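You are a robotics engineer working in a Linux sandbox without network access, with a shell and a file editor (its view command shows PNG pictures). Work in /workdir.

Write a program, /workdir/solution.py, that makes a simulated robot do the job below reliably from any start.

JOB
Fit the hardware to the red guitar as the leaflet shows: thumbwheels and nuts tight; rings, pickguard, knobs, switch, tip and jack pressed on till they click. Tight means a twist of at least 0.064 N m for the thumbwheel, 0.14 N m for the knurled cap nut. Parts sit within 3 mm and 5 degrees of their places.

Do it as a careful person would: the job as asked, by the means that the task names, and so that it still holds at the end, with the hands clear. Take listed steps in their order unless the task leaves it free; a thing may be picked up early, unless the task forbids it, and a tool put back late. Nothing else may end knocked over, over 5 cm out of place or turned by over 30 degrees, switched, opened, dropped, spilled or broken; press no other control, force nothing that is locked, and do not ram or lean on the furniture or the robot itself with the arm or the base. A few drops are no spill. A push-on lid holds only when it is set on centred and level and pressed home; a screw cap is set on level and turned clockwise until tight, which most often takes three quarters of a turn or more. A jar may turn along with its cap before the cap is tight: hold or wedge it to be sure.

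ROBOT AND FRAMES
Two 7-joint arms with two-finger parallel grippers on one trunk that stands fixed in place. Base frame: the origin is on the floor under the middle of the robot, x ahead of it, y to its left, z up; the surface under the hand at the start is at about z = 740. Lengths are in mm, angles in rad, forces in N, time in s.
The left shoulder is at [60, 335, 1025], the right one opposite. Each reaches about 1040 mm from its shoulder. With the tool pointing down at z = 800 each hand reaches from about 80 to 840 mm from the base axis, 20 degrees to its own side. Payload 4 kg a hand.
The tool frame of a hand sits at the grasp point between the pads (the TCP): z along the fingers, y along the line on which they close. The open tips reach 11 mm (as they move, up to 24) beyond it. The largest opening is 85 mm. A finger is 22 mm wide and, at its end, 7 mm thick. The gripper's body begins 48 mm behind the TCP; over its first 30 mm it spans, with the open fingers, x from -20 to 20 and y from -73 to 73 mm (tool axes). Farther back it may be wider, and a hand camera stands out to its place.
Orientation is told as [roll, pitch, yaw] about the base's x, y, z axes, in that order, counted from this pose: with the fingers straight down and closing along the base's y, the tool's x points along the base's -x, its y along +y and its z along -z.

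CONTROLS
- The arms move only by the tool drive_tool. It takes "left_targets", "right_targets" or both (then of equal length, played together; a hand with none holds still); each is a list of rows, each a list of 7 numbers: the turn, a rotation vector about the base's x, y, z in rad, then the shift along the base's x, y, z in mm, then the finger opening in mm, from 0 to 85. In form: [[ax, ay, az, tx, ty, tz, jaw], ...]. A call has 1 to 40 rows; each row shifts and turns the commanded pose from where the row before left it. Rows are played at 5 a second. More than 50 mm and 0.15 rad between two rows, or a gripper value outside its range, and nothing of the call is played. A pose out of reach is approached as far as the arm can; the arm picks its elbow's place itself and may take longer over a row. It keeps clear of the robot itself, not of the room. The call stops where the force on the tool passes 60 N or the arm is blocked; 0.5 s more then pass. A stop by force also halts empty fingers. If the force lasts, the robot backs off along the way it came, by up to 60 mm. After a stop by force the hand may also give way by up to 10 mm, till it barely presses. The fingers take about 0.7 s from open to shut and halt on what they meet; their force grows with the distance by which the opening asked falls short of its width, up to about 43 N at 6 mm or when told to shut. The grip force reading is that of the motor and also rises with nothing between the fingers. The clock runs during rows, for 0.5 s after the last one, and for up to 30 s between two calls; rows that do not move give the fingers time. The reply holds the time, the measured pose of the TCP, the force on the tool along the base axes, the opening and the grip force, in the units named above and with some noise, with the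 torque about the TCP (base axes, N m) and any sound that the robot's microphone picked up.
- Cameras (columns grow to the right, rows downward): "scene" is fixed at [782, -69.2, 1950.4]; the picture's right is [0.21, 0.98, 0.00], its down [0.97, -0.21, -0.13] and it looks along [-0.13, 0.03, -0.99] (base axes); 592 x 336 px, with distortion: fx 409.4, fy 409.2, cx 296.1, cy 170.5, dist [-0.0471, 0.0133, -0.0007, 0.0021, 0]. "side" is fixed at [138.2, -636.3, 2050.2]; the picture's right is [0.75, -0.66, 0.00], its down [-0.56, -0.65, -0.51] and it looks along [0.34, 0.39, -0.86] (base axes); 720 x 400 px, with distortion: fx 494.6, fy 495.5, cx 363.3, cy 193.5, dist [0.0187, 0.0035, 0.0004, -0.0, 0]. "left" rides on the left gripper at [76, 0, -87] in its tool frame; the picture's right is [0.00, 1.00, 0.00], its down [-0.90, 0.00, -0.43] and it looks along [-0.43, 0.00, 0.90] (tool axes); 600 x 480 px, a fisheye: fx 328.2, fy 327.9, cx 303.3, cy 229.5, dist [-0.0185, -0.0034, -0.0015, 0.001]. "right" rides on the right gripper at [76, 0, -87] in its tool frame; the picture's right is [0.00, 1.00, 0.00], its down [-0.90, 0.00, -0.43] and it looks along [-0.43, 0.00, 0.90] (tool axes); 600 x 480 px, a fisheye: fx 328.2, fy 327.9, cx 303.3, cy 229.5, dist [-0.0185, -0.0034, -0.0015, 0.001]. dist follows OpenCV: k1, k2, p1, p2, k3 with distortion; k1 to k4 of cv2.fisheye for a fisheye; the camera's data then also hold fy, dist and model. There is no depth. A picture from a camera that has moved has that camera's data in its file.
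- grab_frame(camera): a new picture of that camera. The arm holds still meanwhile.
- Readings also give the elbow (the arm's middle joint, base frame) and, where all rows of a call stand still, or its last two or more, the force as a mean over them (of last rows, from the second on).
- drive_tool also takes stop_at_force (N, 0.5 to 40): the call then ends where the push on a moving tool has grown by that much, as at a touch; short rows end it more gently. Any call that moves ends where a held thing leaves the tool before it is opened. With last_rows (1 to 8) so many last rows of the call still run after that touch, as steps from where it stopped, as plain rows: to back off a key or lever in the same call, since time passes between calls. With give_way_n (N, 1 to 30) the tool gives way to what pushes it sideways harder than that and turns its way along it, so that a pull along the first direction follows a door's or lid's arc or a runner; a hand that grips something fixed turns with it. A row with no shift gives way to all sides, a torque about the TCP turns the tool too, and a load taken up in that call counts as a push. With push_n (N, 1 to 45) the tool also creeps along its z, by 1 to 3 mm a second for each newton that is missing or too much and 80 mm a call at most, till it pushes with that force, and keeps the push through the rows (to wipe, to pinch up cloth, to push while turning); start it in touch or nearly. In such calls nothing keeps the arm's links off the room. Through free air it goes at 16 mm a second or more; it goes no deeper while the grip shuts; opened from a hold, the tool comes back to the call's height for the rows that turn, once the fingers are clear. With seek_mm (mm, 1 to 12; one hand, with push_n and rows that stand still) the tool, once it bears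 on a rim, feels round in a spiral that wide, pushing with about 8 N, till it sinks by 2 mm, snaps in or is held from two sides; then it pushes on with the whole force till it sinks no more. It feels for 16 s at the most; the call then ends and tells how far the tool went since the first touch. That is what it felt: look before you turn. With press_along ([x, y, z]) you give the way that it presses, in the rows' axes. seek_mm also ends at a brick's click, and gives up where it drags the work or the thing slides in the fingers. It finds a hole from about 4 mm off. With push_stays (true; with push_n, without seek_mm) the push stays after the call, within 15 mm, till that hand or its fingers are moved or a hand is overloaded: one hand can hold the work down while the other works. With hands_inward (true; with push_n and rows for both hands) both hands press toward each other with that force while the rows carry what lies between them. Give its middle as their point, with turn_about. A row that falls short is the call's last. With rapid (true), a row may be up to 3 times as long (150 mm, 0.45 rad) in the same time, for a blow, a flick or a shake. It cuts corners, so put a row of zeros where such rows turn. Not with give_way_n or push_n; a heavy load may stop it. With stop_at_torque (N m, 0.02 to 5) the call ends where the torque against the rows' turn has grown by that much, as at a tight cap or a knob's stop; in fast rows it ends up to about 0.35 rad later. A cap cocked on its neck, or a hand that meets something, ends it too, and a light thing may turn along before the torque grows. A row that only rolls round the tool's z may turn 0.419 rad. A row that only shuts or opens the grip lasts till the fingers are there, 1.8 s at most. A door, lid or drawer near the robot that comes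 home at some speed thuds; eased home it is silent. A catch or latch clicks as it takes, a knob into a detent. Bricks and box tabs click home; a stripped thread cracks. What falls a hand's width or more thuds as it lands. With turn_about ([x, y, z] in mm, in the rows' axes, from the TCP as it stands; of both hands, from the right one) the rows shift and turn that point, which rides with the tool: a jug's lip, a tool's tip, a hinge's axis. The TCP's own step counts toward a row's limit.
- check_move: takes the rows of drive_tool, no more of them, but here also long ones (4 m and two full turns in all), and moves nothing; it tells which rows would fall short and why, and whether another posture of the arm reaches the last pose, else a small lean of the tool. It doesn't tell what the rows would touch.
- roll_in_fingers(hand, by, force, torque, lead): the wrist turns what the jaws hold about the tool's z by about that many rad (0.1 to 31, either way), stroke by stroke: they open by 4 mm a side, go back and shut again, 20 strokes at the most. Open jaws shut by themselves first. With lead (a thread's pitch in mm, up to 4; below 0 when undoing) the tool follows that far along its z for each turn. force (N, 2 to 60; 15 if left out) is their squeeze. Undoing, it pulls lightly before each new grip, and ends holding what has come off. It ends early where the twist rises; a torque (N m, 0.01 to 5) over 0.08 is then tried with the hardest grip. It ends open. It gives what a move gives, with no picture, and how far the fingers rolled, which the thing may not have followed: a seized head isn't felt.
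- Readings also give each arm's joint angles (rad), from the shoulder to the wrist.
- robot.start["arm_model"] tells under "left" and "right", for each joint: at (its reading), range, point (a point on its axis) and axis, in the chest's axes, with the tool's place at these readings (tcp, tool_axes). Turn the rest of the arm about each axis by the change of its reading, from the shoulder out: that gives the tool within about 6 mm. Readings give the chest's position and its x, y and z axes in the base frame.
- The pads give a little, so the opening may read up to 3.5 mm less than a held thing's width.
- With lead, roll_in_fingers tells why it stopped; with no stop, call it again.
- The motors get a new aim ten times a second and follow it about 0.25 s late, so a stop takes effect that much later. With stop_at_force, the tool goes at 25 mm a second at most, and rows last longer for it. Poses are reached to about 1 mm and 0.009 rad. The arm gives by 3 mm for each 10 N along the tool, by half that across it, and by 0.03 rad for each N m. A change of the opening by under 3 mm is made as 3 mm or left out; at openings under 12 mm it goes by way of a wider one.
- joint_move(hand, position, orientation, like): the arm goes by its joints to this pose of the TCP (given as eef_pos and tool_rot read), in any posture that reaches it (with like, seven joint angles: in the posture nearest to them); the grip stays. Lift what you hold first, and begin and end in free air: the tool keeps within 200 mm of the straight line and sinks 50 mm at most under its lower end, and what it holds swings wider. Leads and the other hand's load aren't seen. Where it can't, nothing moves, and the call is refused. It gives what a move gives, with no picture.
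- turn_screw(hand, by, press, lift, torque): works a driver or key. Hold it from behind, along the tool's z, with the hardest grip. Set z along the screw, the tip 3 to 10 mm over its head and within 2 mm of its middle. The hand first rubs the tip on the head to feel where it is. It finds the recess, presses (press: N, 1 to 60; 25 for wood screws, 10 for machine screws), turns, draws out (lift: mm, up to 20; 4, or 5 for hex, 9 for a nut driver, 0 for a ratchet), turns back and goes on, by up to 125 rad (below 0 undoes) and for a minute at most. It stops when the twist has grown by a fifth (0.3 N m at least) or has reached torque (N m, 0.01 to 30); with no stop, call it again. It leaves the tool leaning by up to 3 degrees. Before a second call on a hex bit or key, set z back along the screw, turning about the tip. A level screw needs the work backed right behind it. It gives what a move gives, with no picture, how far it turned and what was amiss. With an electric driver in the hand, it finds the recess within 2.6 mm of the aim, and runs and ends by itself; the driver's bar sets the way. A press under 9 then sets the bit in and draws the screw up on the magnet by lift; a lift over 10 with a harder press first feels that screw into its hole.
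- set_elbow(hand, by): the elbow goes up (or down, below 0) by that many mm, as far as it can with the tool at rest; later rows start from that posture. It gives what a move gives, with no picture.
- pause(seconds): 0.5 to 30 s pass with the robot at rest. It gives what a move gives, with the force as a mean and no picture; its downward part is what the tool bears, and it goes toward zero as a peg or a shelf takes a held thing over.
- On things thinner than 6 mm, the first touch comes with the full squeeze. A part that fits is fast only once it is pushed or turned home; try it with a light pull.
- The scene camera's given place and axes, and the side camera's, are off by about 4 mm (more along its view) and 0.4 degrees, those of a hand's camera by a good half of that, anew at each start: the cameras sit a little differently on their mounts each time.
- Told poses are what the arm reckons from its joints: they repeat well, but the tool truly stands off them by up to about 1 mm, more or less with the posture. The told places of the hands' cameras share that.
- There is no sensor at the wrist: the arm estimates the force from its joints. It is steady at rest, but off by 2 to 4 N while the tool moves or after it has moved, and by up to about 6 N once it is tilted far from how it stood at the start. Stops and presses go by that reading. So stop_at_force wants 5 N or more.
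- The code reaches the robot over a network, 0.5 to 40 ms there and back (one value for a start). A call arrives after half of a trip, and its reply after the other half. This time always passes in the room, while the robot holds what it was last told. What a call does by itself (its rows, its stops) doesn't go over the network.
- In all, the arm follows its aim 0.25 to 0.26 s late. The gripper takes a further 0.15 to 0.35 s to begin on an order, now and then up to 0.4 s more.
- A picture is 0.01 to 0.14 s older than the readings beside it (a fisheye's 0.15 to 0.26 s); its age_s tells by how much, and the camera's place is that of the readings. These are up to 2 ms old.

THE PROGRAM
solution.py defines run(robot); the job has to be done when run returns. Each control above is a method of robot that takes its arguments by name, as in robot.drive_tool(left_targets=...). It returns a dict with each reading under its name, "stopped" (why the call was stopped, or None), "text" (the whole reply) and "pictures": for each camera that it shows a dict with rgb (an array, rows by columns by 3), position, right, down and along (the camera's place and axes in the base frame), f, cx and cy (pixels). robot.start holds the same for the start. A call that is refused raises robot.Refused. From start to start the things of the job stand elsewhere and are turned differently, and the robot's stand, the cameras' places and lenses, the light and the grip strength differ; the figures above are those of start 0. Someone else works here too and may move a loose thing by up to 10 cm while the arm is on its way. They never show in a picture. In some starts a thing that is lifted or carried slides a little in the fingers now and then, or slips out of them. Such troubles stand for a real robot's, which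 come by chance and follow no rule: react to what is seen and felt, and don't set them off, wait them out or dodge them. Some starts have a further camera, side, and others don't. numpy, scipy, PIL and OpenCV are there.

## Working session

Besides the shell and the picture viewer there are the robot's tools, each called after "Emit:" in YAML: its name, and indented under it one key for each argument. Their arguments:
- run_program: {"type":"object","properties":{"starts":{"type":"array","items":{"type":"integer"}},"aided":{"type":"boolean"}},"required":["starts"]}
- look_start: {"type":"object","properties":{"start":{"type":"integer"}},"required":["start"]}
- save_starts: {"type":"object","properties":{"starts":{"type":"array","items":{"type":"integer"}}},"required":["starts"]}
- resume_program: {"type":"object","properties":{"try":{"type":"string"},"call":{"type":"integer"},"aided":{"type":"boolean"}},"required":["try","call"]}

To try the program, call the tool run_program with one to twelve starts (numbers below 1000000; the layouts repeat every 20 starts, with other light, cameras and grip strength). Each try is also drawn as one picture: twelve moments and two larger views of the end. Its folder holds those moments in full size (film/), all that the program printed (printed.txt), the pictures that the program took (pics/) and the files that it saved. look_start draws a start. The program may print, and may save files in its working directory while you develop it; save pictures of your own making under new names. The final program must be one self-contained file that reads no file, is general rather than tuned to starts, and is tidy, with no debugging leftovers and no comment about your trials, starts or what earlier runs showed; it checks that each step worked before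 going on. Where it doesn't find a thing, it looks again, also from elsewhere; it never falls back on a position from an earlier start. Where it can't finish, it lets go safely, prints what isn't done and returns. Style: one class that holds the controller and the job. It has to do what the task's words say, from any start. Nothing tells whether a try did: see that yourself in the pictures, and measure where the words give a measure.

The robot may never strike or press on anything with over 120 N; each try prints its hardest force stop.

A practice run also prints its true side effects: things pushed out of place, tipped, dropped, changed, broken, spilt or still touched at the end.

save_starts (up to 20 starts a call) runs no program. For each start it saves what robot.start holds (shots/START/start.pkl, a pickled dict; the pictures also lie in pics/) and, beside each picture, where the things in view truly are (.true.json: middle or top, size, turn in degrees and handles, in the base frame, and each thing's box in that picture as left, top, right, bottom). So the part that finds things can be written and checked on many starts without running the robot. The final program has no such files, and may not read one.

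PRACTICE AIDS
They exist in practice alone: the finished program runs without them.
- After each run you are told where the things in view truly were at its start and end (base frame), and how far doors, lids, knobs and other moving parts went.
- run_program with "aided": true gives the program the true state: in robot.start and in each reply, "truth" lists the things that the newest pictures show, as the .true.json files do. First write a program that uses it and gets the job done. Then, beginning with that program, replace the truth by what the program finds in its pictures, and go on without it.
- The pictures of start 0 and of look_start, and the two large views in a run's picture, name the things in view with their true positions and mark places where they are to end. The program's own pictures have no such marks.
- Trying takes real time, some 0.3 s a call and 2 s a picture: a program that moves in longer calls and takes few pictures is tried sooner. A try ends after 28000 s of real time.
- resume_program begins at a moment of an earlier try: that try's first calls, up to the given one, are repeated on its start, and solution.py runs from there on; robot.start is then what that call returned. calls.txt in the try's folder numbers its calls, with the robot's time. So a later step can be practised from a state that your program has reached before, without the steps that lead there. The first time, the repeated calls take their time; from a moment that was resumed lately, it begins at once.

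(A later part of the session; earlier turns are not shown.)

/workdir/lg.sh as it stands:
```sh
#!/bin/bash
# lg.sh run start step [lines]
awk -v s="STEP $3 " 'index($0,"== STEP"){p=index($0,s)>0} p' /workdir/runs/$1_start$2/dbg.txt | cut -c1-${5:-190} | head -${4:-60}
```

```bash
cd /workdir && ./lg.sh 043 1003 10 60 170; ./lg.sh 043 1003 11 60 170
```

```text
392 1202 == STEP 10 pickup ring cpu 46.38
397 1212  inspect pickup ring [609.1 532.5 747.8] y142 t6 s0.62 -> pickup ring [608.9 533.5 748.2] y142 t5 s0.52 [6.6 8.5 6.9 6.6 0.0] ['picku t175 y37 0.23']
397 1212  pick left pitch 7.50 cost 1.17 open 61.00 to [604.8 565.3 740.8] q3 0.30
404 1224    shut to 47.70
404 1224    width 47.70 held [0.1 0.0 23.0]
409 1230    load slid 0.69 0.56 [-0.4 0.2 -0.5] [-2.9 0.7 0.7]
413 1237    set down pickup ring [604.9 565.9 743.8] y75 t0 s1.00
419 1246  inspect pickup ring [604.9 565.9 743.8] y75 t0 s1.00 -> pickup ring [605.8 565.5 743.8] y75 t0 s0.62 [6.8 8.5 7.6 7.4 2.6] ['picku t180 y-32 0.27']
419 1246  pick left pitch 0.00 cost 0.31 open 61 to seat q3 0.30
426 1259    shut to 47.40
426 1259    width 47.40 held [-0.6 -0.0 24.7]
431 1266    load slid 0.40 0.64 [0.3 -0.1 0.2] [0.1 0.1 0.1]
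431 1266    guitar 0.59 [-0.4 -0.5 -0.1]
433 1267    load slid 0.37 0.60 [0.4 -0.1 0.1] [0.0 -0.0 0.1]
433 1267    guitar 0.59 [0.3 -0.4 0.2]
436 1273    push 6  [-90.2 0.3 1.5] [-1.0, 1.2, 6.6]
436 1273 PRINT TEST no press
440 1279    confirm
440 1279 PRINT The pickup ring: it did not come fast
444 1288  inspect pickup ring [629.5 124.3 787.8] y93 t0 s1.00 -> pickup ring [629.8 124.5 787.8] y93 t0 s0.53 [8.2 6.1 7.4 7.6 0.0] ['picku t180 y-146 0.22']
444 1288  pick left pitch -0.00 cost 0.82 open 61 to seat q3 0.20
450 1299    shut to 46.60
450 1299    width 46.60 held [-0.0 -0.0 23.4]
455 1303    load slid 0.52 0.61 [-0.1 -0.1 -0.5] [0.3 0.1 0.1]
455 1303    guitar 0.58 [-0.2 0.3 -0.1]
457 1304    load slid 0.38 0.64 [-0.1 -0.1 -0.4] [0.4 0.2 0.1]
457 1304    guitar 0.62 [-0.0 0.2 0.1]
460 1310    push 6  [-89.8 0.3 1.4] [-2.1, 0.7, 6.5]
461 1312    push 14  [-89.7 0.5 1.3] [-4.9, 1.7, 14.0]
462 1314    push 20  [-89.6 0.6 1.2] [-7.2, 2.7, 20.0]
463 1314    heard snap
463 1316    push 26  [-90.0 -0.1 -0.3] [-10.9, 4.8, 26.3]
468 1322    guitar 0.58 [0.3 -0.1 -0.3]
468 1322    confirm 0.81 [0.2 0.0 0.2] 0.01
468 1322 PRINT 10 of 19: the pickup ring is fitted
468 1322 == STEP 11 pickup ring cpu 51.53
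474 1333  inspect pickup ring [637.3 382.6 750.2] y93 t1 s0.39 -> pickup ring [637.1 383.6 751.8] y93 t0 s0.47 [6.6 8.4 7.5 4.1 1.2] ['picku t180 y-50 0.25']
474 1333  pick left pitch 0.00 cost 0.39 open 61 to seat q3 0.26
481 1344    shut to 46.60
481 1344    width 46.60 held [-0.4 0.0 23.5]
486 1351    load slid 0.23 0.59 [0.0 -0.1 0.2] [0.1 0.1 0.2]
486 1351    guitar 0.57 [0.4 0.4 0.6]
488 1352    load slid 0.48 0.64 [-0.1 -0.1 0.5] [0.1 0.2 0.1]
488 1352    guitar 0.56 [0.1 0.4 -0.1]
491 1359    push 6  [20.6 0.3 1.2] [-0.3, -0.2, 5.4]
492 1360    push 14  [20.8 0.5 1.1] [-3.6, 1.8, 13.6]
493 1360    heard snap
493 1362    push 20  [20.7 -0.2 0.0] [-7.0, 4.8, 20.5]
496 1367 PRINT TEST click ignored
497 1368    confirm
497 1368 PRINT The pickup ring: it did not come fast
502 1379  inspect pickup ring [636.0 14.8 787.8] y93 t0 s1.00 -> pickup ring [636.2 14.8 787.8] y93 t0 s0.44 [8.1 6.3 6.6 6.2 0.0] ['picku t180 y-117 0.20']
502 1379  pick left pitch 0.00 cost 3.13 open 55.00 to [604.8 405.3 748.0] q3 0.12
508 1402    shut to 47.40
508 1402    width 47.40 held [0.2 0.0 24.9]
512 1408 PRINT The pickup ring: it is caught on something
520 1421  search pickup ring 3
520 1421    truth [([629.0, 125.0, 788.0], 0), ([635.0, 15.0, 788.0], 0)]
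524 1429  inspect pickup ring [635.1 15.1 787.8] y93 t0 s0.40 -> pickup ring [635.3 15.1 787.8] y93 t0 s0.41 [7.6 6.4 6.4 6.2 0.0] ['picku t180 y23 0.18']
524 1429  pick left pitch 0.00 cost 4.34 open 55.00 to [604.8 405.3 748.0] q3 -0.06
530 1448    shut to 47.40
530 1448    width 47.40 held [-32.7 -0.0 26.1]
531 1448    heard pop
535 1454 PRINT The pickup ring: it is caught on something
542 1462  search pickup ring 3
542 1462    truth [([628.0, 125.0, 788.0], 0), ([635.0, 16.0, 789.0], 0)]
546 1470  inspect pickup ring [634.8 15.6 787.8] y93 t0 s0.40 -> pickup ring [634.6 15.5 787.8] y93 t0 s0.43 [8.4 6.1 5.8 7.8 0.0] ['picku t180 y-30 0.18']
546 1470  DRAG pickup ring [634.6 15.5 787.8] y93 t0 s0.43 None
546 1470 PRINT The pickup ring: the hands can't get at it
552 1480  search pickup ring 3
552 1480    truth [([628.0, 125.0, 788.0], 0), ([635.0, 16.0, 789.0], 0)]
556 1488  inspect pickup ring [634.6 15.5 787.8] y93 t0 s0.17 -> pickup ring [634.8 15.4 787.8] y93 t0 s0.41 [7.9 6.2 5.8 7.6 0.0] ['picku t180 y-72 0.17']
556 1488  pick left pitch 0.00 cost 4.54 open 55.00 to [624.8 405.3 748.0] q3 -0.36
562 1506    shut to 47.40
562 1506    width 47.40 held [32.6 0.0 26.3]
567 1513    load slid 0.72 0.66 [0.2 0.5 -0.5] [-0.3 0.5 0.8]
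571 1519    set down pickup ring [624.6 405.2 751.8] y74 t0 s1.00
577 1530  inspect pickup ring [624.6 405.2 751.8] y74 t0 s1.00 -> pickup ring [625.1 404.8 751.8] y74 t0 s0.55 [7.1 8.2 7.7 5.5 5.6] ['picku t180 y-111 0.26']
577 1530  pick left pitch -0.00 cost 0.39 open 61 to seat q3 -0.26
584 1542    shut to 46.60
584 1542    width 46.60 held [-0.3 -0.0 24.0]
589 1549    load slid 0.32 0.61 [-0.2 -0.0 0.2] [-0.1 0.2 0.2]
589 1549    guitar 0.58 [-1.3 0.5 0.0]
591 1550    load slid 0.43 0.63 [-0.2 -0.0 0.3] [-0.1 0.3 0.2]
591 1550    guitar 0.58 [-0.1 -0.1 -0.0]
594 1556    push 6  [20.4 0.3 1.3] [-1.3, 1.9, 5.3]
595 1558    push 14  [20.5 0.6 1.2] [-4.6, 3.8, 13.6]
596 1558    heard snap
596 1560    push 20  [20.2 0.1 -0.1] [-7.4, 5.4, 19.3]
601 1566    guitar 0.59 [-0.1 0.2 0.0]
601 1566    confirm 0.85 [-0.2 0.2 -0.1] 0.00
601 1566 PRINT 11 of 19: the pickup ring is fitted
```

```bash
cd /workdir && ./lg.sh 043 1010 15 40 170; ./lg.sh 043 1010 16 70 170
```

```text
680 1694 == STEP 15 control knob cpu 79.03
688 1708  inspect control knob [588.9 -234.3 756.2] y-1 t0 s0.59 -> control knob [589.0 -234.8 756.7] y-3 t0 s0.58 [7.5 6.2 8.0 8.9 5.4] ['contr t179 y16 0.08']
688 1708  pick right pitch -0.00 cost 0.00 open 35.60 to seat q3 -0.53
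696 1721    shut to 21.40
696 1721    width 21.40 held [0.4 -0.0 29.8]
701 1727    load slid 0.18 0.79 [-0.1 0.1 -0.1] [-0.2 -0.1 -0.0]
701 1727    guitar 0.57 [-0.2 -0.3 -0.1]
703 1729    load slid 0.14 0.75 [-0.1 0.0 -0.1] [-0.1 0.0 -0.0]
703 1729    guitar 0.57 [-0.4 0.3 0.0]
706 1734    push 6  [88.8 -111.7 9.5] [-0.5, 0.6, 3.8]
706 1734 PRINT TEST no press
710 1741    confirm
710 1741 PRINT The control knob: it did not come fast
715 1752  inspect control knob [493.6 7.0 802.1] y10 t0 s1.00 -> control knob [493.6 7.3 802.5] y25 t0 s0.41 [7.5 4.2 8.4 9.1 0.0] ['contr t94 y-42 0.07']
715 1752  pick left pitch 0.00 cost 0.00 open 35.60 to seat q3 -0.86
722 1768    shut to 21.40
722 1768    width 21.40 held [0.1 -0.0 29.9]
727 1772    load slid 0.12 0.78 [0.1 -0.0 0.0] [-0.1 -0.3 0.0]
727 1772    guitar 0.59 [0.4 1.1 -0.2]
729 1774    load slid 0.13 0.73 [0.1 0.0 -0.0] [-0.1 -0.3 -0.0]
729 1774    guitar 0.58 [0.1 -0.1 0.3]
732 1779    push 6  [89.5 -111.5 9.8] [-0.9, 1.0, 6.3]
733 1780    push 6  [89.7 -111.1 9.8] [-0.5, 0.8, 6.0]
734 1782    push 14  [89.8 -111.1 9.6] [-1.7, 2.4, 14.3]
735 1782    heard snap
735 1784    push 20  [89.7 -111.0 8.4] [-4.6, 4.2, 20.0]
740 1791    guitar 0.60 [0.2 -0.1 -0.3]
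740 1791    confirm 0.66 [0.2 0.3 0.4] 0.00
740 1791 PRINT 15 of 19: the control knob is fitted
740 1791 == STEP 16 control knob cpu 82.36
749 1810  inspect control knob [716.1 -225.7 756.6] y2 t1 s0.52 -> control knob [716.0 -225.7 756.7] y1 t0 s0.66 [8.2 6.7 7.7 9.3 5.1] ['contr t179 y55 0.10']
749 1810  pick right pitch -0.00 cost 0.10 open 35.60 to seat q3 -0.24
757 1823    shut to 21.80
757 1823    width 21.80 held [0.4 0.0 29.7]
762 1829    load slid 0.09 0.83 [-0.1 -0.0 -0.0] [0.1 0.1 -0.0]
762 1829    guitar 0.56 [-0.1 -0.6 -0.1]
764 1831    load slid 0.07 0.78 [-0.0 -0.0 -0.0] [0.1 0.1 -0.0]
764 1831    guitar 0.57 [-0.0 0.1 0.2]
767 1837    push 6  [138.1 -111.3 9.5] [-2.6, -1.2, 5.5]
768 1838    push 14  [138.1 -111.2 9.3] [-5.0, -2.9, 14.4]
769 1838    heard snap
769 1840    push 20  [138.2 -111.3 8.2] [-7.7, -5.0, 20.4]
772 1845 PRINT TEST click ignored
773 1847    confirm
773 1847 PRINT The control knob: it did not come fast
778 1858  inspect control knob [494.5 -42.0 802.0] y49 t0 s1.00 -> control knob [494.4 -42.5 800.9] y56 t0 s0.35 [6.4 4.1 8.6 8.8 0.0] ['contr t179 y-41 0.07']
778 1858  pick right pitch 0.00 cost 0.00 open 35.60 to seat q3 -0.40
784 1868    shut to 21.40
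784 1868    width 21.40 held [0.3 -0.0 28.7]
789 1872    load slid 0.27 0.78 [0.3 -0.1 -0.0] [0.3 0.2 -0.0]
789 1872    guitar 0.33 [-0.4 -0.5 0.1]
791 1874    load slid 0.27 0.77 [0.3 -0.1 -0.0] [0.3 0.2 -0.0]
791 1874    guitar 0.31 [0.3 -0.1 -0.3]
794 1879    push 6  [138.6 -113.6 12.8] [-6.4, -2.0, 4.5]
795 1881    push 14  [138.3 -113.5 12.7] [-8.3, -3.6, 12.0]
796 1883    push 20  [138.1 -113.7 12.4] [-9.3, -3.5, 18.3]
797 1885    push 26  [137.8 -113.0 12.2] [-10.0, -5.4, 25.3]
798 1887    push 32  [137.0 -112.4 10.8] [-11.1, -5.2, 30.8]
803 1894    shut to 0.00
805 1898    push 20  None [-6.7, -5.0, 20.2]
806 1900    push 30  None [-9.5, -7.3, 30.9]
807 1902    push 40  None [-11.9, -9.2, 39.6]
810 1907    confirm
810 1907 PRINT The control knob: it did not come fast
815 1917  inspect control knob [492.2 -43.2 805.2] y50 t0 s1.00 -> control knob [494.3 -42.5 800.9] y55 t0 s0.31 [6.7 4.2 8.7 9.0 24.4] ['contr t180 y-19 0.06']
815 1917  pick right pitch 0.00 cost 0.00 open 35.60 to seat q3 -0.39
821 1928    shut to 21.40
821 1928    width 21.40 held [0.3 0.0 29.3]
826 1932    load slid 0.20 0.78 [0.2 -0.0 -0.0] [0.1 0.1 0.0]
826 1932    guitar 0.33 [-0.1 0.1 0.0]
828 1933    load slid 0.19 0.78 [0.2 -0.0 -0.0] [0.1 0.1 -0.0]
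828 1933    guitar 0.31 [-0.2 0.1 -0.2]
831 1939    push 6  [138.9 -112.3 13.1] [-1.4, -0.7, 4.2]
832 1941    push 14  [138.7 -112.2 13.0] [-3.3, -2.4, 12.9]
833 1943    push 20  [138.4 -112.1 13.0] [-5.3, -3.7, 18.4]
834 1944    push 26  [137.8 -110.9 12.4] [-4.6, -3.6, 23.9]
835 1946    push 32  [136.7 -109.8 10.2] [-6.2, -4.9, 30.1]
840 1954    shut to 0.00
842 1959    push 20  None [-4.3, -4.5, 19.4]
843 1960    push 30  None [-6.0, -5.9, 28.7]
844 1962    push 40  None [-8.9, -7.6, 40.7]
847 1967    confirm
847 1967 PRINT The control knob: it did not come fast
852 1978  inspect control knob [493.2 -43.3 805.3] y60 t0 s1.00 -> None None None
858 1994  search control knob 3
858 1994    truth [([494.0, 11.0, 808.0], 6), ([495.0, -39.0, 803.0], 6), ([494.0, 61.0, 814.0], 6)]
858 1994    new control knob [488.9 76.8 796.6] y49 t4 s0.17
862 2008  inspect control knob [488.9 76.8 796.6] y49 t4 s0.17 -> control knob [483.0 74.6 800.7] y121 t90 s0.02 [1.9 2.4 6.6 -10.0 0.0] ['contr t89 y-91 0.05']
862 2008  pick left pitch 45.00 cost 3.01 open 35.60 to [536.3 406.7 748.0] q3 -0.81
864 2016    joint_move [-1.2 0.2 -0.7 1.8 0.1 1.1 2.2]
870 2031    shut to 0.00
871 2033 PRINT The control knob: the fingers did not close on it
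879 2050  search control knob 3
879 2050    truth [([495.0, 8.0, 801.0], 0), ([495.0, -42.0, 801.0], 0), ([495.0, 58.0, 801.0], 0)]
883 2063  inspect control knob [483.0 74.6 800.7] y121 t90 s0.01 -> control knob [485.1 73.8 797.6] y124 t90 s0.05 [2.3 2.9 8.8 -10.0 0.0] ['contr t90 y6 0.02']
883 2063  pick right pitch -52.50 cost 2.83 open 35.60 to [536.3 -193.3 748.0] q3 -0.65
890 2083    shut to 0.00
891 2085 PRINT The control knob: the fingers did not close on it
899 2097  search control knob 3
```

```bash
cd /workdir && grep -h -c "heard snap" runs/0[23]*/dbg.txt | paste -sd+ | bc; grep -H -E "PRINT.*(does not sit on its seat|did not come fast|does not go onto)" runs/0[234]*/dbg.txt | grep -v "^runs/043" | cut -c1-130; echo; grep -H -E "does not sit on its seat|did not come fast|does not go onto" runs/04[02]*/printed.txt | cut -c1-130; echo; cat runs/04[02]*/printed.txt | grep -v "of 19" | sed 's/^The [^:]*: //' | sort | uniq -c | sort -rn | cut -c1-150 | head -30
```

```text
runs/023_start49/dbg.txt:305 778 PRINT The thumbwheel: it did not come fast
runs/023_start49/dbg.txt:341 964 PRINT The thumbwheel: it did not come fast
runs/023_start49/dbg.txt:377 1151 PRINT The thumbwheel: it did not come fast
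runs/023_start49/dbg.txt:413 1351 PRINT The thumbwheel: it did not come fast
runs/023_start49/dbg.txt:447 1506 PRINT The thumbwheel: it did not come fast
runs/023_start49/dbg.txt:481 1661 PRINT The thumbwheel: it did not come fast
runs/023_start49/dbg.txt:517 1848 PRINT The thumbwheel: it did not come fast
runs/023_start49/dbg.txt:553 2034 PRINT The thumbwheel: it did not come fast
runs/023_start49/dbg.txt:589 2235 PRINT The thumbwheel: it did not come fast
runs/023_start49/dbg.txt:625 2425 PRINT The thumbwheel: it did not come fast
runs/023_start49/dbg.txt:661 2614 PRINT The thumbwheel: it did not come fast
runs/023_start49/dbg.txt:697 2806 PRINT The thumbwheel: it did not come fast
runs/023_start49/dbg.txt:733 2997 PRINT The thumbwheel: it did not come fast
runs/023_start57/dbg.txt:705 1638 PRINT The control plate: it does not sit on its seat
runs/029_start112/dbg.txt:282 838 PRINT The cap nut: it did not come fast
runs/030_start201/dbg.txt:560 1463 PRINT The control plate: it does not go onto its seat
runs/031_start135/dbg.txt:831 2034 PRINT The control knob: it did not come fast
runs/031_start135/dbg.txt:969 2312 PRINT The control knob: it did not come fast
runs/031_start135/dbg.txt:1008 2394 PRINT The control knob: it did not come fast
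runs/031_start135/dbg.txt:1056 2500 PRINT The control knob: it did not come fast
runs/031_start135/dbg.txt:1205 2821 PRINT The control knob: it did not come fast
runs/031_start135/dbg.txt:1281 2987 PRINT The control knob: it did not come fast
runs/031_start135/dbg.txt:1329 3093 PRINT The control knob: it did not come fast
runs/031_start135/dbg.txt:1377 3196 PRINT The control knob: it did not come fast
runs/031_start135/dbg.txt:1587 3698 PRINT The control knob: it did not come fast
runs/031_start135/dbg.txt:1664 3860 PRINT The control knob: it did not come fast
runs/031_start135/dbg.txt:1714 3970 PRINT The control knob: it did not come fast
runs/031_start135/dbg.txt:1762 4076 PRINT The control knob: it did not come fast
runs/031_start135/dbg.txt:1800 4155 PRINT The control knob: it did not come fast
runs/031_start138/dbg.txt:472 1269 PRINT The tailpiece bar: it does not go onto its seat
runs/031_start139/dbg.txt:507 1407 PRINT The twin-coil pickup: it does not sit on its seat

runs/040_start223/printed.txt:The control plate: it does not sit on its seat
runs/042_start234/printed.txt:The switch tip: it did not come fast

     26 the hands can't get at it
     23 it slipped out of the fingers
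      8 the fingers did not close on it
      6 it is no longer where it was seen
      6 it has slid in the fingers
      1 the fingertips did not find it
      1 the fingers met something on their way to it
      1 the arm stopped in row 2 (left hand): the held thing left the tool; the commanded pose is now the measured one
      1 the arm stopped in row 1 (left hand): the held thing left the tool; the commanded pose is now the measured one
      1 its thread does not take this way up
      1 it does not sit on its seat
      1 it did not come fast
      1 Not done (the control knob could not be fitted): control knob, jack, switch, switch tip
      1 Not done (no covered pickup is to be seen): covered pickup, slim pickup, twin-coil pickup, pickup ring, pickup ring, pickguard, control plate,bash: bc: command not found
```

```bash
cd /workdir && cat runs/042_start234/printed.txt | tail -8; tail -60 runs/042_start234/calls.txt | cut -c1-200; sed -n '/^8[0-3][0-9] /p' runs/031_start135/dbg.txt | cut -c1-170 | head -40
```

```text
15 of 19: the control knob is fitted
16 of 19: the control knob is fitted
17 of 19: the jack is fitted
18 of 19: the switch is fitted
The switch tip: it did not come fast
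The switch tip: it is no longer where it was seen
The switch tip: it is no longer where it was seen
19 of 19: the switch tip is fitted
912 2016.5 s drive_tool
913 2017.7 s drive_tool
914 2017.7 s grab_frame
915 2018.5 s drive_tool
916 2023.6 s drive_tool
917 2024.7 s drive_tool
918 2024.7 s grab_frame
919 2027.0 s drive_tool
920 2032.9 s drive_tool
921 2034.0 s drive_tool
922 2034.0 s grab_frame
923 2036.2 s drive_tool
924 2037.3 s drive_tool
925 2039.8 s drive_tool
926 2041.7 s drive_tool
927 2043.0 s drive_tool
928 2044.0 s drive_tool
929 2047.6 s drive_tool
930 2048.9 s drive_tool
931 2048.9 s grab_frame
932 2052.0 s drive_tool
933 2052.9 s drive_tool
934 2054.4 s drive_tool
935 2055.5 s drive_tool
936 2056.3 s drive_tool
937 2057.8 s drive_tool
938 2059.7 s drive_tool
939 2060.8 s drive_tool
940 2060.8 s grab_frame
941 2061.6 s drive_tool
942 2066.8 s drive_tool
943 2067.9 s drive_tool
944 2067.9 s grab_frame
945 2068.8 s drive_tool
946 2074.9 s drive_tool
947 2076.0 s drive_tool
948 2076.0 s grab_frame
949 2078.4 s drive_tool
950 2079.6 s drive_tool
951 2082.1 s drive_tool
952 2083.8 s drive_tool
953 2085.1 s drive_tool
954 2086.4 s drive_tool
955 2094.9 s drive_tool
956 2096.0 s drive_tool
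957 2096.0 s grab_frame
958 2097.3 s drive_tool
959 2097.3 s grab_frame
960 2098.5 s drive_tool
961 2100.1 s drive_tool
962 2102.1 s drive_tool
963 2104.0 s drive_tool
964 2105.9 s drive_tool
965 2106.8 s drive_tool
966 2109.1 s drive_tool
967 2110.2 s drive_tool
968 2112.3 s drive_tool
969 2112.3 s grab_frame
970 2113.2 s drive_tool
971 2121.3 s drive_tool
803 1976    width 21.80 held [0.3 0.0 29.5]
808 1981    load slid 0.30 0.60 [-0.3 0.0 -0.1] [0.1 -0.0 0.0]
808 1981    guitar 0.54 [-0.5 0.1 0.5]
810 1982    load slid 0.35 0.61 [-0.3 -0.0 -0.1] [0.2 -0.2 0.0]
810 1982    guitar 0.54 [0.3 -0.1 0.0]
813 1987    push 6  [37.9 -111.0 17.9] [-3.1, -2.0, 5.5]
814 1987    extra {'the right tool went since the first touch': [3.0, -0.5, -2.4]}
814 2004    push 10 {'seek_mm': 3} [38.2 -108.0 15.3] [-2.9, 2.5, 9.3]
815 2006    push 6  [39.9 -108.3 15.7] [-1.6, 2.5, 6.8]
816 2008    push 14  [39.8 -108.3 15.7] [-2.3, -0.4, 15.1]
817 2010    push 20  [39.7 -108.2 15.6] [-3.6, -1.9, 21.6]
818 2012    push 26  [39.1 -108.0 12.3] [-4.3, -2.2, 24.9]
819 2013    push 32  [39.1 -108.0 12.0] [-5.6, -3.7, 31.7]
826 2026    push 20  None [-4.3, -2.4, 19.9]
827 2027    push 30  None [-6.4, -4.1, 29.8]
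828 2029    push 40  None [-8.4, -5.9, 39.7]
831 2034    confirm
831 2034 PRINT The control knob: it did not come fast
836 2044  inspect control knob [422.6 -30.3 808.6] y27 t0 s1.00 -> None None None
```

```bash
cd /workdir && cat src/cb_find.py
```

```text
# Finding things. A site holds views with all that is known struck out, cells with the heights of the firm
# ground and of the tops of all things, and the shapes and poses of the others that may hide a part.

FAINT = 0.035  # a reading less sure than this is of nothing
PLAIN_UNDERSIDE = ("tailpiece bar", "pickguard")  # the shapes of these tell when they lie upside down


def middle_of(thing):
    return carry(thing.pose, SHAPES[thing.name].middle)


def holds(thing, point):
    """Whether a point lies inside a part."""
    point = carry(inverse(thing.pose), point)
    return any(not solid.hole and np.all(solid.normals @ point < solid.offsets + 2)
               for solid in SHAPES[thing.name].solids)


def turned_over(name, pose):
    middle = SHAPES[name].middle
    return pose @ frame(middle, turn((PI, 0, 0))) @ frame(-middle)


def grid(low, high, step):
    """Cells over a stretch of the table, their rows along x."""
    x, y = np.meshgrid(np.arange(low[0], high[0], step), np.arange(low[1], high[1], step), indexing="ij")
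    return SimpleNamespace(low=np.array(low[:2], float), step=step, places=np.dstack([x, y]), shape=x.shape)


def fill(image, cells, outline, value):
    corners = np.round((np.asarray(outline)[:, 1::-1] - cells.low[::-1]) / cells.step * 16).astype(np.int32)
    cv2.fillPoly(image, [corners], float(value), shift=4)
    return image


def look_up(image, cells, points):
    return sample(image, (points[..., 1::-1] - cells.low[::-1]) / cells.step, False)


def chart(views, cells, z, paints, reach=1.3, ground=None):
    """For each paint, how well the views agree that the cells show it at a height, where no ground hides them."""
    points = np.dstack([cells.places, np.broadcast_to(z, cells.shape)]).reshape(-1, 3)
    sums, weights = np.zeros((len(paints), len(points))), np.zeros(len(points))
    for view in views:
        to = points - view.pose[:3, 3]
        near = np.flatnonzero(to[:, 0] ** 2 + to[:, 1] ** 2 < (reach * to[:, 2]) ** 2)
        for rise in () if ground is None else (12, 24, 34):
            passed = points[near] + rise * to[near] / to[near, 2:]
            near = near[passed[:, 2] > look_up(ground, cells, passed)]
        tints = tints_at(view, points[near])
        weight = (tints > 0) * (200 / np.linalg.norm(to[near], axis=1)) ** 2
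        weights[near] += weight
        for total, paint in zip(sums, paints):
            total[near] += weight * np.log(0.1 + 0.9 * suit(paint, tints))
    agreed = (np.exp(sums / np.maximum(weights, 1e-9)) - 0.1) / 0.9
    return np.where(weights > 0, agreed, np.nan).astype(np.float32).reshape(-1, *cells.shape)


def correlate(image, kernel):
    return cv2.filter2D(np.nan_to_num(image), -1, kernel.astype(np.float32), borderType=cv2.BORDER_CONSTANT)


def find_guitar(views, shape):
    """The guitar's pose, from its red outline and its cavities, and the share of its edges that were found."""
    cells = grid((200, -600), (1100, 600), 4)
    red, = chart(views, cells, TABLE + BODY, ["red"], 2.0)
    around = grid((-260, -260), (261, 261), 4)
    guesses = []
    for yaw in np.arange(0, 2 * PI, PI / 40):
        axes = turn((0, 0, yaw))[:2, :2].T
        body = fill(np.zeros(around.shape), around, GUITAR_OUTLINE @ axes, 1)
        kernel = 2 * body - cv2.dilate(body, np.ones((13, 13)))
        for outline in CAVITIES.values():
            fill(kernel, around, outline @ axes, -1)
        scores = correlate(red - 0.4, kernel)
        guesses.append((scores.max(), level(*cells.places.reshape(-1, 2)[scores.argmax()], TABLE + BODY, yaw)))
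    guess = max(guesses, key=lambda g: g[0])[1]
    views = best_views(views, guess[:3, 3], 3, False)
    return max((fit(shape, guess @ level(x, y, 0), views, (0.002, 0.002, 0.06, 8, 8, 0.5), (12, 8, 5, 3, 2, 2))
                for x, y in ((0, 0), (5, 5), (5, -5), (-5, 5), (-5, -5))), key=lambda result: result[1])


def best_views(views, point, count, inside=True):
    """The nearest views that show a point."""
    showing = [v for v in views if not inside or tints_at(v, np.reshape(point, (1, 3)))[0] > 0]
    return sorted(showing, key=lambda v: length(v.pose[:3, 3] - point))[:count]


def blobs(mask, least):
    count, labels, stats, _ = cv2.connectedComponentsWithStats(mask.astype(np.uint8), connectivity=4)
    return [labels == i for i in range(1, count) if stats[i, cv2.CC_STAT_AREA] >= least]


def round_patch(size):
    return cv2.getStructuringElement(cv2.MORPH_ELLIPSE if size > 4 else cv2.MORPH_RECT, (size, size))


def opened(mask, size):
    return cv2.morphologyEx(mask.astype(np.uint8), cv2.MORPH_OPEN, round_patch(size)) > 0


def find_boards(views, cells):
    """The outlines of the wooden boards that the parts are laid out on."""
    wood, = chart(views, cells, TABLE + BOARD, ["wood"])
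    outlines = []
    for blob in blobs(opened(wood > 0.5, 3), 12000 / cells.step ** 2):
        middle, size, angle = cv2.minAreaRect(cells.places[blob].astype(np.float32))
        outlines.append(cv2.boxPoints((middle, np.add(size, 2 * cells.step), angle)).astype(float))
    return outlines


def from_above(shape, pose, step):
    """Points all over what a part shows from above, and the numbers of their paints."""
    middle, solids = carry(pose, shape.middle), shape.solids + shape.marks
    places = grid(middle - shape.radius, middle + shape.radius, step).places.reshape(-1, 2)
    eye, rays = middle + 4000 * UP, unit(np.c_[places - middle[:2], np.full(len(places), -4000)])
    depth, which = cast(solids, carry(inverse(pose), eye), rays @ pose[:3, :3])
    met = which >= 0
    return eye + rays[met] * depth[met, None], np.array([PAINTS.index(solid.paint) for solid in solids])[which[met]]


def pattern(name, lean):
    """What a part that lies at some tilt shows from above."""
    shape = SHAPES[name]
    rest = frame(axes=turn(lean * shape.long))
    rest[:3, 3] = -np.r_[carry(rest, shape.middle)[:2], carry(rest, shape.skin)[:, 2].min()]
    step = 1.5 if shape.radius < 30 else 3.0
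    points, paints = from_above(shape, rest, step)
    repeats = KINDS[name].repeats if lean in (0, PI) else 2 * PI
    yaws = np.linspace(0, repeats, max(1, round(repeats * max(shape.radius, 25) / 7)), endpoint=False)
    return SimpleNamespace(name=name, rest=rest, places=points[:, :2], paints=paints, yaws=yaws,
                           area=len(paints) * step ** 2, layer=int(points[:, 2].mean() > 13))


PATTERNS = [pattern(name, lean) for name in SHAPES for lean in KINDS[name].lies]


def guesses(blob, names, evidence, cells, ground, beyond):
    """The poses of parts that best explain a blob in the charts, the best first.

    Their middles lie within the blob or, where it may show just a piece of a part, up to some way beyond."""
    area = blob.sum() * cells.step ** 2
    hull = fill(np.zeros(cells.shape, np.uint8), cells, hull_of(cells.places[blob]), 1)
    middles = np.argwhere(cv2.dilate(hull, round_patch(2 * round(beyond / cells.step) + 1)))
    stride = int(np.sqrt(len(middles) / (2000 if beyond else 500))) + 1
    middles = middles[~np.any(middles % stride, 1)]
    numbers, found = (middles @ (cells.shape[1], 1))[:, None], []
    for shown in PATTERNS:
        if shown.name in names and (beyond or 0.12 * area < shown.area < 1.8 * area):
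            turned = (shown.places @ (1, 1j) / cells.step) * np.exp(1j * shown.yaws)[:, None]
            offsets = (np.round(turned.real) + shown.paints * cells.shape[0]) * cells.shape[1] + np.round(turned.imag)
            scores = np.array([evidence[shown.layer].take(numbers + offset, mode="clip").mean(1)
                               for offset in offsets.astype(int)])
            for half in np.array_split(np.arange(len(scores)), 2 if shown.yaws[-1] > PI else 1):
                yaw, middle = np.unravel_index(scores[half].argmax(), scores[half].shape)
                cell = tuple(middles[middle])
                found.append(SimpleNamespace(
                    name=shown.name, gain=scores[half].max() * shown.area,
                    pose=level(*cells.places[cell], ground[cell], shown.yaws[half[yaw]]) @ shown.rest))
    return sorted(found, key=lambda guess: -guess.gain)


def likeness(shape, pose, views, others=()):
    """How well pictures show a model's paints within its outline, and something else around it."""
    inner, outer = [], []
    for view in views:
        pixels = project(view, carry(pose, shape.skin))
        low, high = pixels.min(0) - 7, pixels.max(0) + 7
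        stride = max(1.0, np.sqrt(np.prod(high - low) / 2500))
        pixels = grid(low, high, stride).places
        tints = sample(view.tints, pixels, False).astype(int)
        rays, eye = rays_of(view, pixels.reshape(-1, 2)), view.pose[:3, 3]
        solids = shape.solids + shape.marks
        depth, which = cast(solids, carry(inverse(pose), eye), rays @ pose[:3, :3])
        for other, at in others:
            met = cast(other.solids, carry(inverse(at), eye), rays @ at[:3, :3])[0]
            tints[(met < depth).reshape(tints.shape)] = 0
        which = which.reshape(tints.shape)
        apart = stride * cv2.distanceTransform((which < 0).astype(np.uint8), cv2.DIST_L2, 3)
        outer.append(1 - suit("thing", tints[(apart > 2) & (apart < 5 + stride) & (tints > 0)]))
        for number, solid in enumerate(solids):
            inner.append(suit(solid.paint, tints[(which == number) & (tints > 0)]))
    inner, outer = np.concatenate(inner), np.concatenate(outer)
    return (inner.mean(), outer.mean()) if min(len(inner), len(outer)) > 20 else (0.0, 0.0)


def find_ground(views, cells, guitar):
    """The heights of the table and its boards (-inf beside it) and of the big things that are no part of the job."""
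    table, raised, red = chart(views, cells, TABLE + 2, ["table", "raised", "red"], 1.7)
    ground = np.full(cells.shape, -np.inf, np.float32)
    fill(ground, cells, hull_of(cells.places[opened(table > 0.5, 7)]), TABLE)
    for outline in find_boards(views, cells):
        fill(ground, cells, outline, TABLE + BOARD)
    body = fill(np.zeros(cells.shape), cells, carry(guitar, np.pad(GUITAR_OUTLINE, ((0, 0), (0, 1)))), 1)
    raised = (raised > 0.5) & (ground == TABLE) & (cv2.dilate(body, np.ones((13, 13))) == 0)
    raised = cv2.medianBlur(raised.astype(np.uint8), 5)
    clutter, free = np.zeros(cells.shape, np.float32), ground > 0
    for blob in blobs(opened(raised, round(80 / cells.step)), 1):
        blob = blob.astype(np.uint8)
        for _ in range(round(30 / cells.step)):
            blob = cv2.dilate(blob, None) & raised
        if np.nanmean(red[blob > 0]) < 0.05:
            rise = np.minimum(6 + 1.2 * cells.step * cv2.distanceTransform(blob, cv2.DIST_L2, 3), 45) * blob
            free &= ~opened(blob, round(30 / cells.step))
        else:
            rise = leaflet_rise(cells, hull_of(cells.places[blob > 0]), guitar[:2, 3])
            free &= rise == 0
        clutter = np.maximum(clutter, (TABLE + rise) * (rise > 0))
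    return ground, clutter, free


def leaflet_rise(cells, footprint, guitar):
    """How high the leaflet stands: it leans back from the edge that faces the guitar."""
    corners = cv2.approxPolyDP(footprint, 8, True)[:, 0]
    sides = list(zip(corners, np.roll(corners, -1, 0)))
    start, end = min(sides, key=lambda side: length((side[0] + side[1]) / 2 - guitar) - length(side[1] - side[0]))
    way = unit(end - start)
    back = way[::-1] * (1, -1) * np.sign(way[::-1] * (1, -1) @ (start - guitar))
    along, behind = (cells.places - start) @ way, (cells.places - start) @ back
    reach = ((footprint - start) @ way)[(footprint - start) @ back < 60]
    within = (along > reach.min() - 4) & (along < reach.max() + 4) & (behind < 290)
    return np.clip(2.2 * (behind + 4), 0, 285) * within


def rests(shape, pose, site):
    """The poses near a given one in which a part may rest on other things, or on the ground just beside them."""
    middle = carry(pose, shape.middle)
    skin = carry(pose, shape.skin) - middle
    leans = np.clip(14 / shape.radius, 0.3, 0.8) * np.linspace(-1, 1, 21)
    turns = Rotation.from_rotvec([(x, y, 0) for x in leans for y in leans]).as_matrix()
    points, found = skin @ turns.transpose(0, 2, 1) + middle * (1, 1, 0), {}
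    for floor in (site.tops, cv2.erode(site.ground, round_patch(7))):
        heights = (look_up(floor, site.cells, points) - points[..., 2]).max(1).astype(np.float32).reshape(21, 21)
        heights += 0.3 * np.hypot(*np.meshgrid(leans, leans))
        lowest = np.pad((heights == cv2.erode(heights, np.ones((7, 7))))[1:-1, 1:-1], 1).ravel()
        for i in sorted(np.flatnonzero(lowest), key=heights.take)[:2] + [len(turns) // 2]:
            found[i, round(heights.take(i))] = frame((*middle[:2], heights.take(i)), turns[i]) @ frame(-middle) @ pose
    return list(found.values())


def edge_shares(shape, pose, views, others):
    """The share of a model's edges that the views show, and that of its marks in the view that shows them best."""
    found, worth, marks = 0.0, 1e-6, []
    least_facing = 0.1 if len(shape.marks) > 5 else 0.4  # a row of marks shows even at a grazing angle
    for view in views:
        edges = seek_edges(shape, pose, view, 2, others)
        hit, mark = edges.found * np.exp(-0.5 * edges.offset ** 2), edges.mark
        found, worth = found + hit[~mark] @ edges.worth[~mark], worth + edges.worth[~mark].sum()
        facing = unit(view.pose[:3, 3] - edges.points) @ pose[:3, :3] * shape.edges[edges.index, 6:9]
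        mark &= facing.sum(1) > least_facing
        if mark.sum() > 6:
            marks.append(hit[mark].mean())
    return found / worth, max(marks, default=None)


def bore_odds(name, pose, views):
    """What it says for a round part's pose that views of its underside do or don't show the dark bore."""
    contrasts = []
    bore = next((mark for mark in SHAPES[name].marks if mark.paint == "bore" and mark.low < 0), None)
    for view in views if bore and not KINDS[name].repeats else ():
        if unit(view.pose[:3, 3] - pose[:3, 3]) @ pose[:3, 2] < -0.3:
            rim = np.pad(bore.outline, ((0, 0), (0, 1)))
            pixels = project(view, carry(pose, np.vstack([0.35 * rim, 1.55 * rim])))
            if sample(view.clear, pixels, False).all():
                light = sample(view.image, pixels + grid((-2, -2), (2.1, 2.1), 1).places.reshape(-1, 1, 2)).sum(2) + 20
                inner, outer = np.split(light, 2, axis=1)
                contrasts.append(np.log(np.sort(outer, axis=1)[:, 1] / inner.mean(1)).max())
    return np.interp(max(contrasts), (0.06, 0.16), (0.5, 2.5)) if contrasts else 1.0


def close_to(shape, pose, things):
    """Those of some shapes with their poses that are close enough to a part to hide it."""
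    middle = carry(pose, shape.middle)
    return [(other, at) for other, at in things
            if length(carry(at, other.middle) - middle) < other.radius + shape.radius + 30]


def examine(name, pose, site):
    """A part fitted to a site's views from a guessed pose, with how sure that is."""
    shape = SHAPES[name]
    views, others = best_views(site.views, carry(pose, shape.middle), 4), close_to(shape, pose, site.others)
    if not views:
        return SimpleNamespace(name=name, pose=pose, sure=0.0, terms=())  #DBG
        return SimpleNamespace(name=name, pose=pose, sure=0.0)
    pose, _ = fit(shape, pose, views, (0.05, 0.05, 0.2, 6, 6, 1.5), (7, 5, 3, 2, 2), others)
    share, marks = edge_shares(shape, pose, views, others)
    inside, around = likeness(shape, pose, views, others)
    skin = carry(pose, shape.skin)
    nearby = skin + np.array([(4, 4, 0), (4, -4, 0), (-4, 4, 0), (-4, -4, 0)])[:, None]
    sunk = np.percentile(look_up(site.ground, site.cells, nearby).min(0) - skin[:, 2], 92)
    afloat = (skin[:, 2] - look_up(site.tops, site.cells, nearby).max(0)).min()
    gap = max(sunk * max(sunk / 4, 1), afloat, 0)
    usual = np.interp(tilt_of(pose), (0.1, 0.5, 1.6, 2.6), (1, 0.85, 0.8, 1 if name in PLAIN_UNDERSIDE else 0.6))
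    marked = 1 if marks is None else np.interp(marks, (0, 0.25, 1), (0.45, 0.975, 1.65))
    sure = share * inside * around * usual * marked / (1 + (gap / 5) ** 2)
    return SimpleNamespace(name=name, pose=pose, sure=float(sure), terms=(share, inside, around, -1 if marks is None else marks, gap))  #DBG
    return SimpleNamespace(name=name, pose=pose, sure=float(sure))


def surest_first(readings):
    return sorted(readings, key=lambda reading: -reading.sure)


def polished(readings, site):
    """Some weak readings, the surest first, with what examining the surest of them from poses nearby brings."""
    def is_new(reading):
        return all(farthest(carry(reading.pose, 20 * np.eye(3)), carry(pose, 20 * np.eye(3))) > 3 for pose in tried)

    readings, tried = surest_first(readings), []
    while len(tried) < 4 and readings[0].sure < 0.3 and (best := next(filter(is_new, readings), None)):
        tried.append(best.pose)
        middle, ways = middle_of(best), (*np.eye(3), *-np.eye(3))
        changes = [frame(middle + 5 * way) for way in ways] + [frame(middle, turn(0.3 * way)) for way in ways]
        readings = surest_first(readings + [examine(best.name, change @ frame(-middle) @ best.pose, site)
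                                            for change in changes])
    return readings


def variants(reading, site):
    """Other poses that a part may have which was read in some pose: the other way round, or at rest near it."""
    pose, middle, turns = reading.pose, middle_of(reading), []
    if tilt_of(pose) > 0.7 or KINDS[reading.name].repeats > PI:
        turns.append(PI * UP)
    if PI in KINDS[reading.name].lies and abs(pose[2, 2]) > 0.7:
        turns += [PI * unit(axis * (1, 1, 0)) for axis in pose[:3, :1 + (KINDS[reading.name].repeats > PI)].T]
    return [frame(middle, turn(by)) @ frame(-middle) @ pose for by in turns] + rests(SHAPES[reading.name], pose, site)


def every_way(name, middle, site):
    """Poses in which a part may lie at a place, turned in all manner of ways."""
    place = (*middle[:2], look_up(site.ground, site.cells, middle[None])[0])
    return [level(*place, yaw) @ shown.rest for shown in PATTERNS if shown.name == name
            for yaw in all_round(min(len(shown.yaws), 8))]


def settled(name, pose):
    """A fitted pose made exact where the part evidently lies on a flat top."""
    shape, tilt = SHAPES[name], tilt_of(pose)
    lean = min(KINDS[name].lies, key=lambda lean: abs(lean - tilt))
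    if abs(lean - tilt) * shape.radius < 2.5:
        middle = carry(pose, shape.middle)
        pose = frame(middle, turn(unit(np.cross(UP, pose[:3, 2])) * (lean - tilt))) @ frame(-middle) @ pose
    gap = min((carry(pose, shape.skin)[:, 2].min() - TABLE - z for z in (0, BOARD, BODY)), key=abs)
    return shifted(pose, -gap * UP) if abs(gap) < 2.5 else pose


def explained(view, things, name):
    """A view that says nothing where it shows some known things, unless a named part's colour lies over them."""
    view, seen = SimpleNamespace(**vars(view)), view.tints.astype(int)
    view.tints = view.tints.copy()
    paint = max(SHAPES[name].solids, key=lambda solid: solid.radius).paint if name else "table"
    for shape, pose in things:
        if unit(carry(view.into, carry(pose, shape.middle)))[2] > 0.3:
            outline = cv2.convexHull(np.round(project(view, carry(pose, shape.skin))).astype(np.int32))
            mask = cv2.polylines(cv2.fillConvexPoly(np.zeros_like(view.clear), outline, 1), [outline], True, 1, 5)
            inside = np.flatnonzero(mask * seen)
            tints = seen.take(inside)
            own = np.max([suit(solid.paint, tints) for solid in shape.solids + shape.marks], 0)
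            view.tints.put(inside[suit(paint, tints) < own + 0.3], KNOWN)
    return view


def shadow(cells, name, pose, margin=0):
    """The cells that a part covers."""
    mask = fill(np.zeros(cells.shape, np.uint8), cells, hull_of(carry(pose, SHAPES[name].skin)), 1)
    size = 2 * round(margin / cells.step) + 1
    return cv2.dilate(mask, np.ones((size, size))) > 0


def find_parts(names, free, site, lost=False):
    """Explains what lies on the free cells as parts: for each thing, its likeliest readings, the surest first.

    A lost part may be faint or partly hidden."""
    least, beyond = (FAINT, 0.7 * SHAPES[min(names)].radius) if lost else (0.12, 0)
    cells, thing = site.cells, PAINTS.index("thing")
    base = np.minimum(cv2.blur(cv2.dilate(site.tops, np.ones((5, 5))), (5, 5)), site.tops + BOARD)
    charts = [np.nan_to_num(chart(site.views, cells, base + rise, PAINTS, ground=site.ground)) for rise in (6, 16)]
    evidence = [0.6 * (c[thing] * free) + 0.6 * (c * free) - 0.5 for c in charts]
    taken = (np.maximum(charts[0][thing], charts[1][thing]) > 0.5) & free
    waiting, things = blobs(opened(taken, 2), 100 / cells.step ** 2), []
    while waiting:
        blob = waiting.pop()
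        tries = guesses(blob, names, evidence, cells, base, beyond)
        tries = [guess for guess in tries[:16] if guess.gain > max(0.55 * tries[0].gain, 25)]
        readings = surest_first(examine(guess.name, pose, site)
                                for guess in tries for pose in rests(SHAPES[guess.name], guess.pose, site))
        if readings and readings[0].sure > least:
            things.append(polished(readings, site) if lost else readings)
            covered = shadow(cells, things[-1][0].name, things[-1][0].pose, 2)
            for layer in evidence:
                layer[:, covered] = -0.3
            if (blob & covered).any():
                waiting += blobs(opened(blob & ~covered, 4), 130 / cells.step ** 2)
    return things
```

```bash
cd /workdir && head -28 runs/043_start1086/dbg.txt | cut -c1-150; ./lg.sh 043 1086 12 40 170; cat u13.py; cat both.sh
```

```text
2 3    joint_move [-1.3 0.2 -0.7 1.8 0.2 1.2 2.2]
4 8    joint_move [-1.3 0.2 -0.7 1.8 0.1 1.1 2.2]
25 34    joint_move [-1.3 0.2 -0.7 1.8 0.2 1.2 2.2]
42 55 guitar [623.6 -51.7 782.4] -88.58 cpu 18.09
42 55    pickup ring [852.2 245.7 742.8] y21 t1 s0.21
42 55    switch tip [825.9 -326.0 745.3] y61 t90 s0.35
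42 55    cap nut [747.4 -375.0 754.0] y-2 t1 s0.40
42 55    thumbwheel [686.3 -382.4 751.1] y1 t0 s0.62
42 55    switch [661.8 -528.2 758.5] y-1 t0 s0.44
42 55    control plate [710.8 225.1 764.0] y-179 t2 s0.20
42 55    covered pickup [671.0 487.7 755.4] y32 t1 s0.55
42 55    tailpiece bar [659.9 -326.6 756.0] y90 t1 s0.55
42 55    jack [599.7 -454.1 760.6] y-2 t1 s0.61
42 55    control knob [588.8 -386.1 756.0] y-1 t1 s0.46
42 55    cap nut [570.5 -530.3 745.8] y-1 t1 s0.46
42 55    thumbwheel [551.7 -360.8 750.4] y0 t0 s0.54
42 55    control knob [541.8 -589.4 748.1] y-1 t1 s0.55
42 55    control knob [521.9 -404.0 756.4] y6 t1 s0.46
42 55    twin-coil pickup [486.0 486.7 755.4] y8 t0 s0.79
42 55    saddle bridge [475.2 -478.7 753.1] y0 t10 s0.38
42 55 == STEP 1 thumbwheel cpu 18.09
50 85  inspect thumbwheel [686.3 -382.4 751.1] y1 t0 s0.62 -> thumbwheel [686.9 -382.1 752.0] y179 t0 s0.24 [5.8 7.0 8.1 5.5 11.0] ['thumb t180 y-105 
50 85  pick right pitch -0.00 cost 0.06 open 31.80 to seat q3 -0.35
58 99    shut to 17.60
58 99    width 17.60 held [-0.9 0.0 26.6]
63 106    load slid 0.33 0.57 [-0.3 -0.0 0.0] [0.0 0.4 -0.0]
63 106    guitar 0.85 [0.0 0.2 1.4]
65 107    load slid 0.28 0.54 [-0.3 -0.0 0.0] [0.0 0.4 -0.0]
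1009 2523 == STEP 12 pickguard cpu 200.13
1029 2560    joint_move [-1.3 0.2 -0.7 1.8 0.2 1.2 2.2]
1041 2582  search pickguard 14
1041 2582    truth [([749.0, 342.0, 754.0], 0)]
1073 2676  search pickguard 14
1073 2676    truth [([749.0, 342.0, 754.0], 0)]
1075 2686    joint_move [-1.3 0.2 -0.7 1.8 0.2 1.2 2.2]
1093 2720    joint_move [-1.3 0.2 -0.7 1.8 0.2 1.2 2.2]
1105 2750  search pickguard 14
1105 2750    truth [([749.0, 342.0, 754.0], 0)]
1107 2763    joint_move [-1.3 0.2 -0.7 1.8 0.2 1.2 2.2]
1136 2818  search pickguard 14
1136 2818    truth [([749.0, 342.0, 754.0], 0)]
1136 2818    new switch tip [826.4 -325.7 744.9] y62 t91 s0.44
1136 2818    new switch [662.6 -528.0 758.5] y-1 t0 s0.42
1136 2818    new control plate [710.8 224.2 763.5] y-179 t1 s0.23
1136 2818    new jack [599.8 -454.6 760.2] y0 t1 s0.42
1136 2818    new control knob [588.8 -386.2 755.5] y-2 t1 s0.44
1136 2818    new control knob [541.7 -589.5 748.1] y-3 t1 s0.48
1136 2818    new control knob [521.6 -404.2 755.8] y-7 t2 s0.47
1168 2916  search pickguard 14
1168 2916    truth [([749.0, 342.0, 754.0], 0)]
1168 2916    new switch tip [826.5 -326.4 744.8] y61 t90 s0.34
1168 2916    new switch [662.3 -527.6 759.4] y-4 t0 s0.41
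1168 2916    new control plate [710.1 224.9 765.0] y-179 t1 s0.23
1168 2916    new jack [600.3 -454.3 761.5] y3 t1 s0.58
1168 2916    new control knob [589.0 -386.3 756.5] y1 t1 s0.51
1168 2916    new control knob [542.2 -588.9 748.7] y1 t1 s0.54
1168 2916    new control knob [522.4 -403.7 756.7] y-0 t2 s0.51
1168 2916 PRINT Not done (no pickguard is to be seen): pickguard, control plate, control knob, control knob, control knob, jack, switch, switch tip
1170 2929    joint_move [-1.3 0.2 -0.7 1.8 0.2 1.2 2.2]
1170 2935 END cpu 260.10
"""replay of the survey's discovery; compares with the run's. usage: u13.py k K run"""
from dev import *
import sys,time
from collections import Counter
cv2.setNumThreads(1)
k,K=int(sys.argv[1]),int(sys.argv[2]); want=Counter(s.name for s in STEPS)
for d in sorted(glob.glob('/workdir/runs/%s_start*'%sys.argv[3]))[k::K]:
    s=int(d.split('start')[1]); _,V=runviews(sys.argv[3],s); n0=min(int(f.split('state')[-1][:-4]) for f in glob.glob(d+'/state*.pkl'))
    J=loadjob(d,n0); old=J.loose; J.loose=[]; views=[loadview(d,V[n]) for n in sorted(V) if n<=n0][-16:]
    for v in views: place_view(v,v.tool@J.mounts[v.meta['hand']]); gripper_shade(v,v.tool,v.meta['jaw']); read_tints(v)
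    t0=time.time(); J.discover(views,J.ground()<=TABLE+BOARD); c=Counter(t.name for t in J.loose); o=Counter(t.name for t in old)
    ch=[(t.name,round(t.sure,2),round(np.degrees(tilt_of(t.pose)))) for t in J.loose if not any(q.name==t.name and length(middle_of(q)-middle_of(t))<3 and abs(tilt_of(q.pose)-tilt_of(t.pose))<.2 for q in old)]
    print(s,'%.0fs'%(time.time()-t0),'miss',dict(want-c),'extra',dict(c-want),'| was',dict(want-o),dict(o-want),'changed',ch,flush=True)
#!/bin/bash
# both.sh script [args]: runs two halves
export OMP_NUM_THREADS=1 OPENBLAS_NUM_THREADS=1
s=$1; shift
timeout 560 python $s 0 2 "$@" > v/h0.txt 2>&1 & timeout 560 python $s 1 2 "$@" > v/h1.txt 2>&1; wait; cat v/h0.txt v/h1.txt | sort | cut -c1-${W:-200}
```

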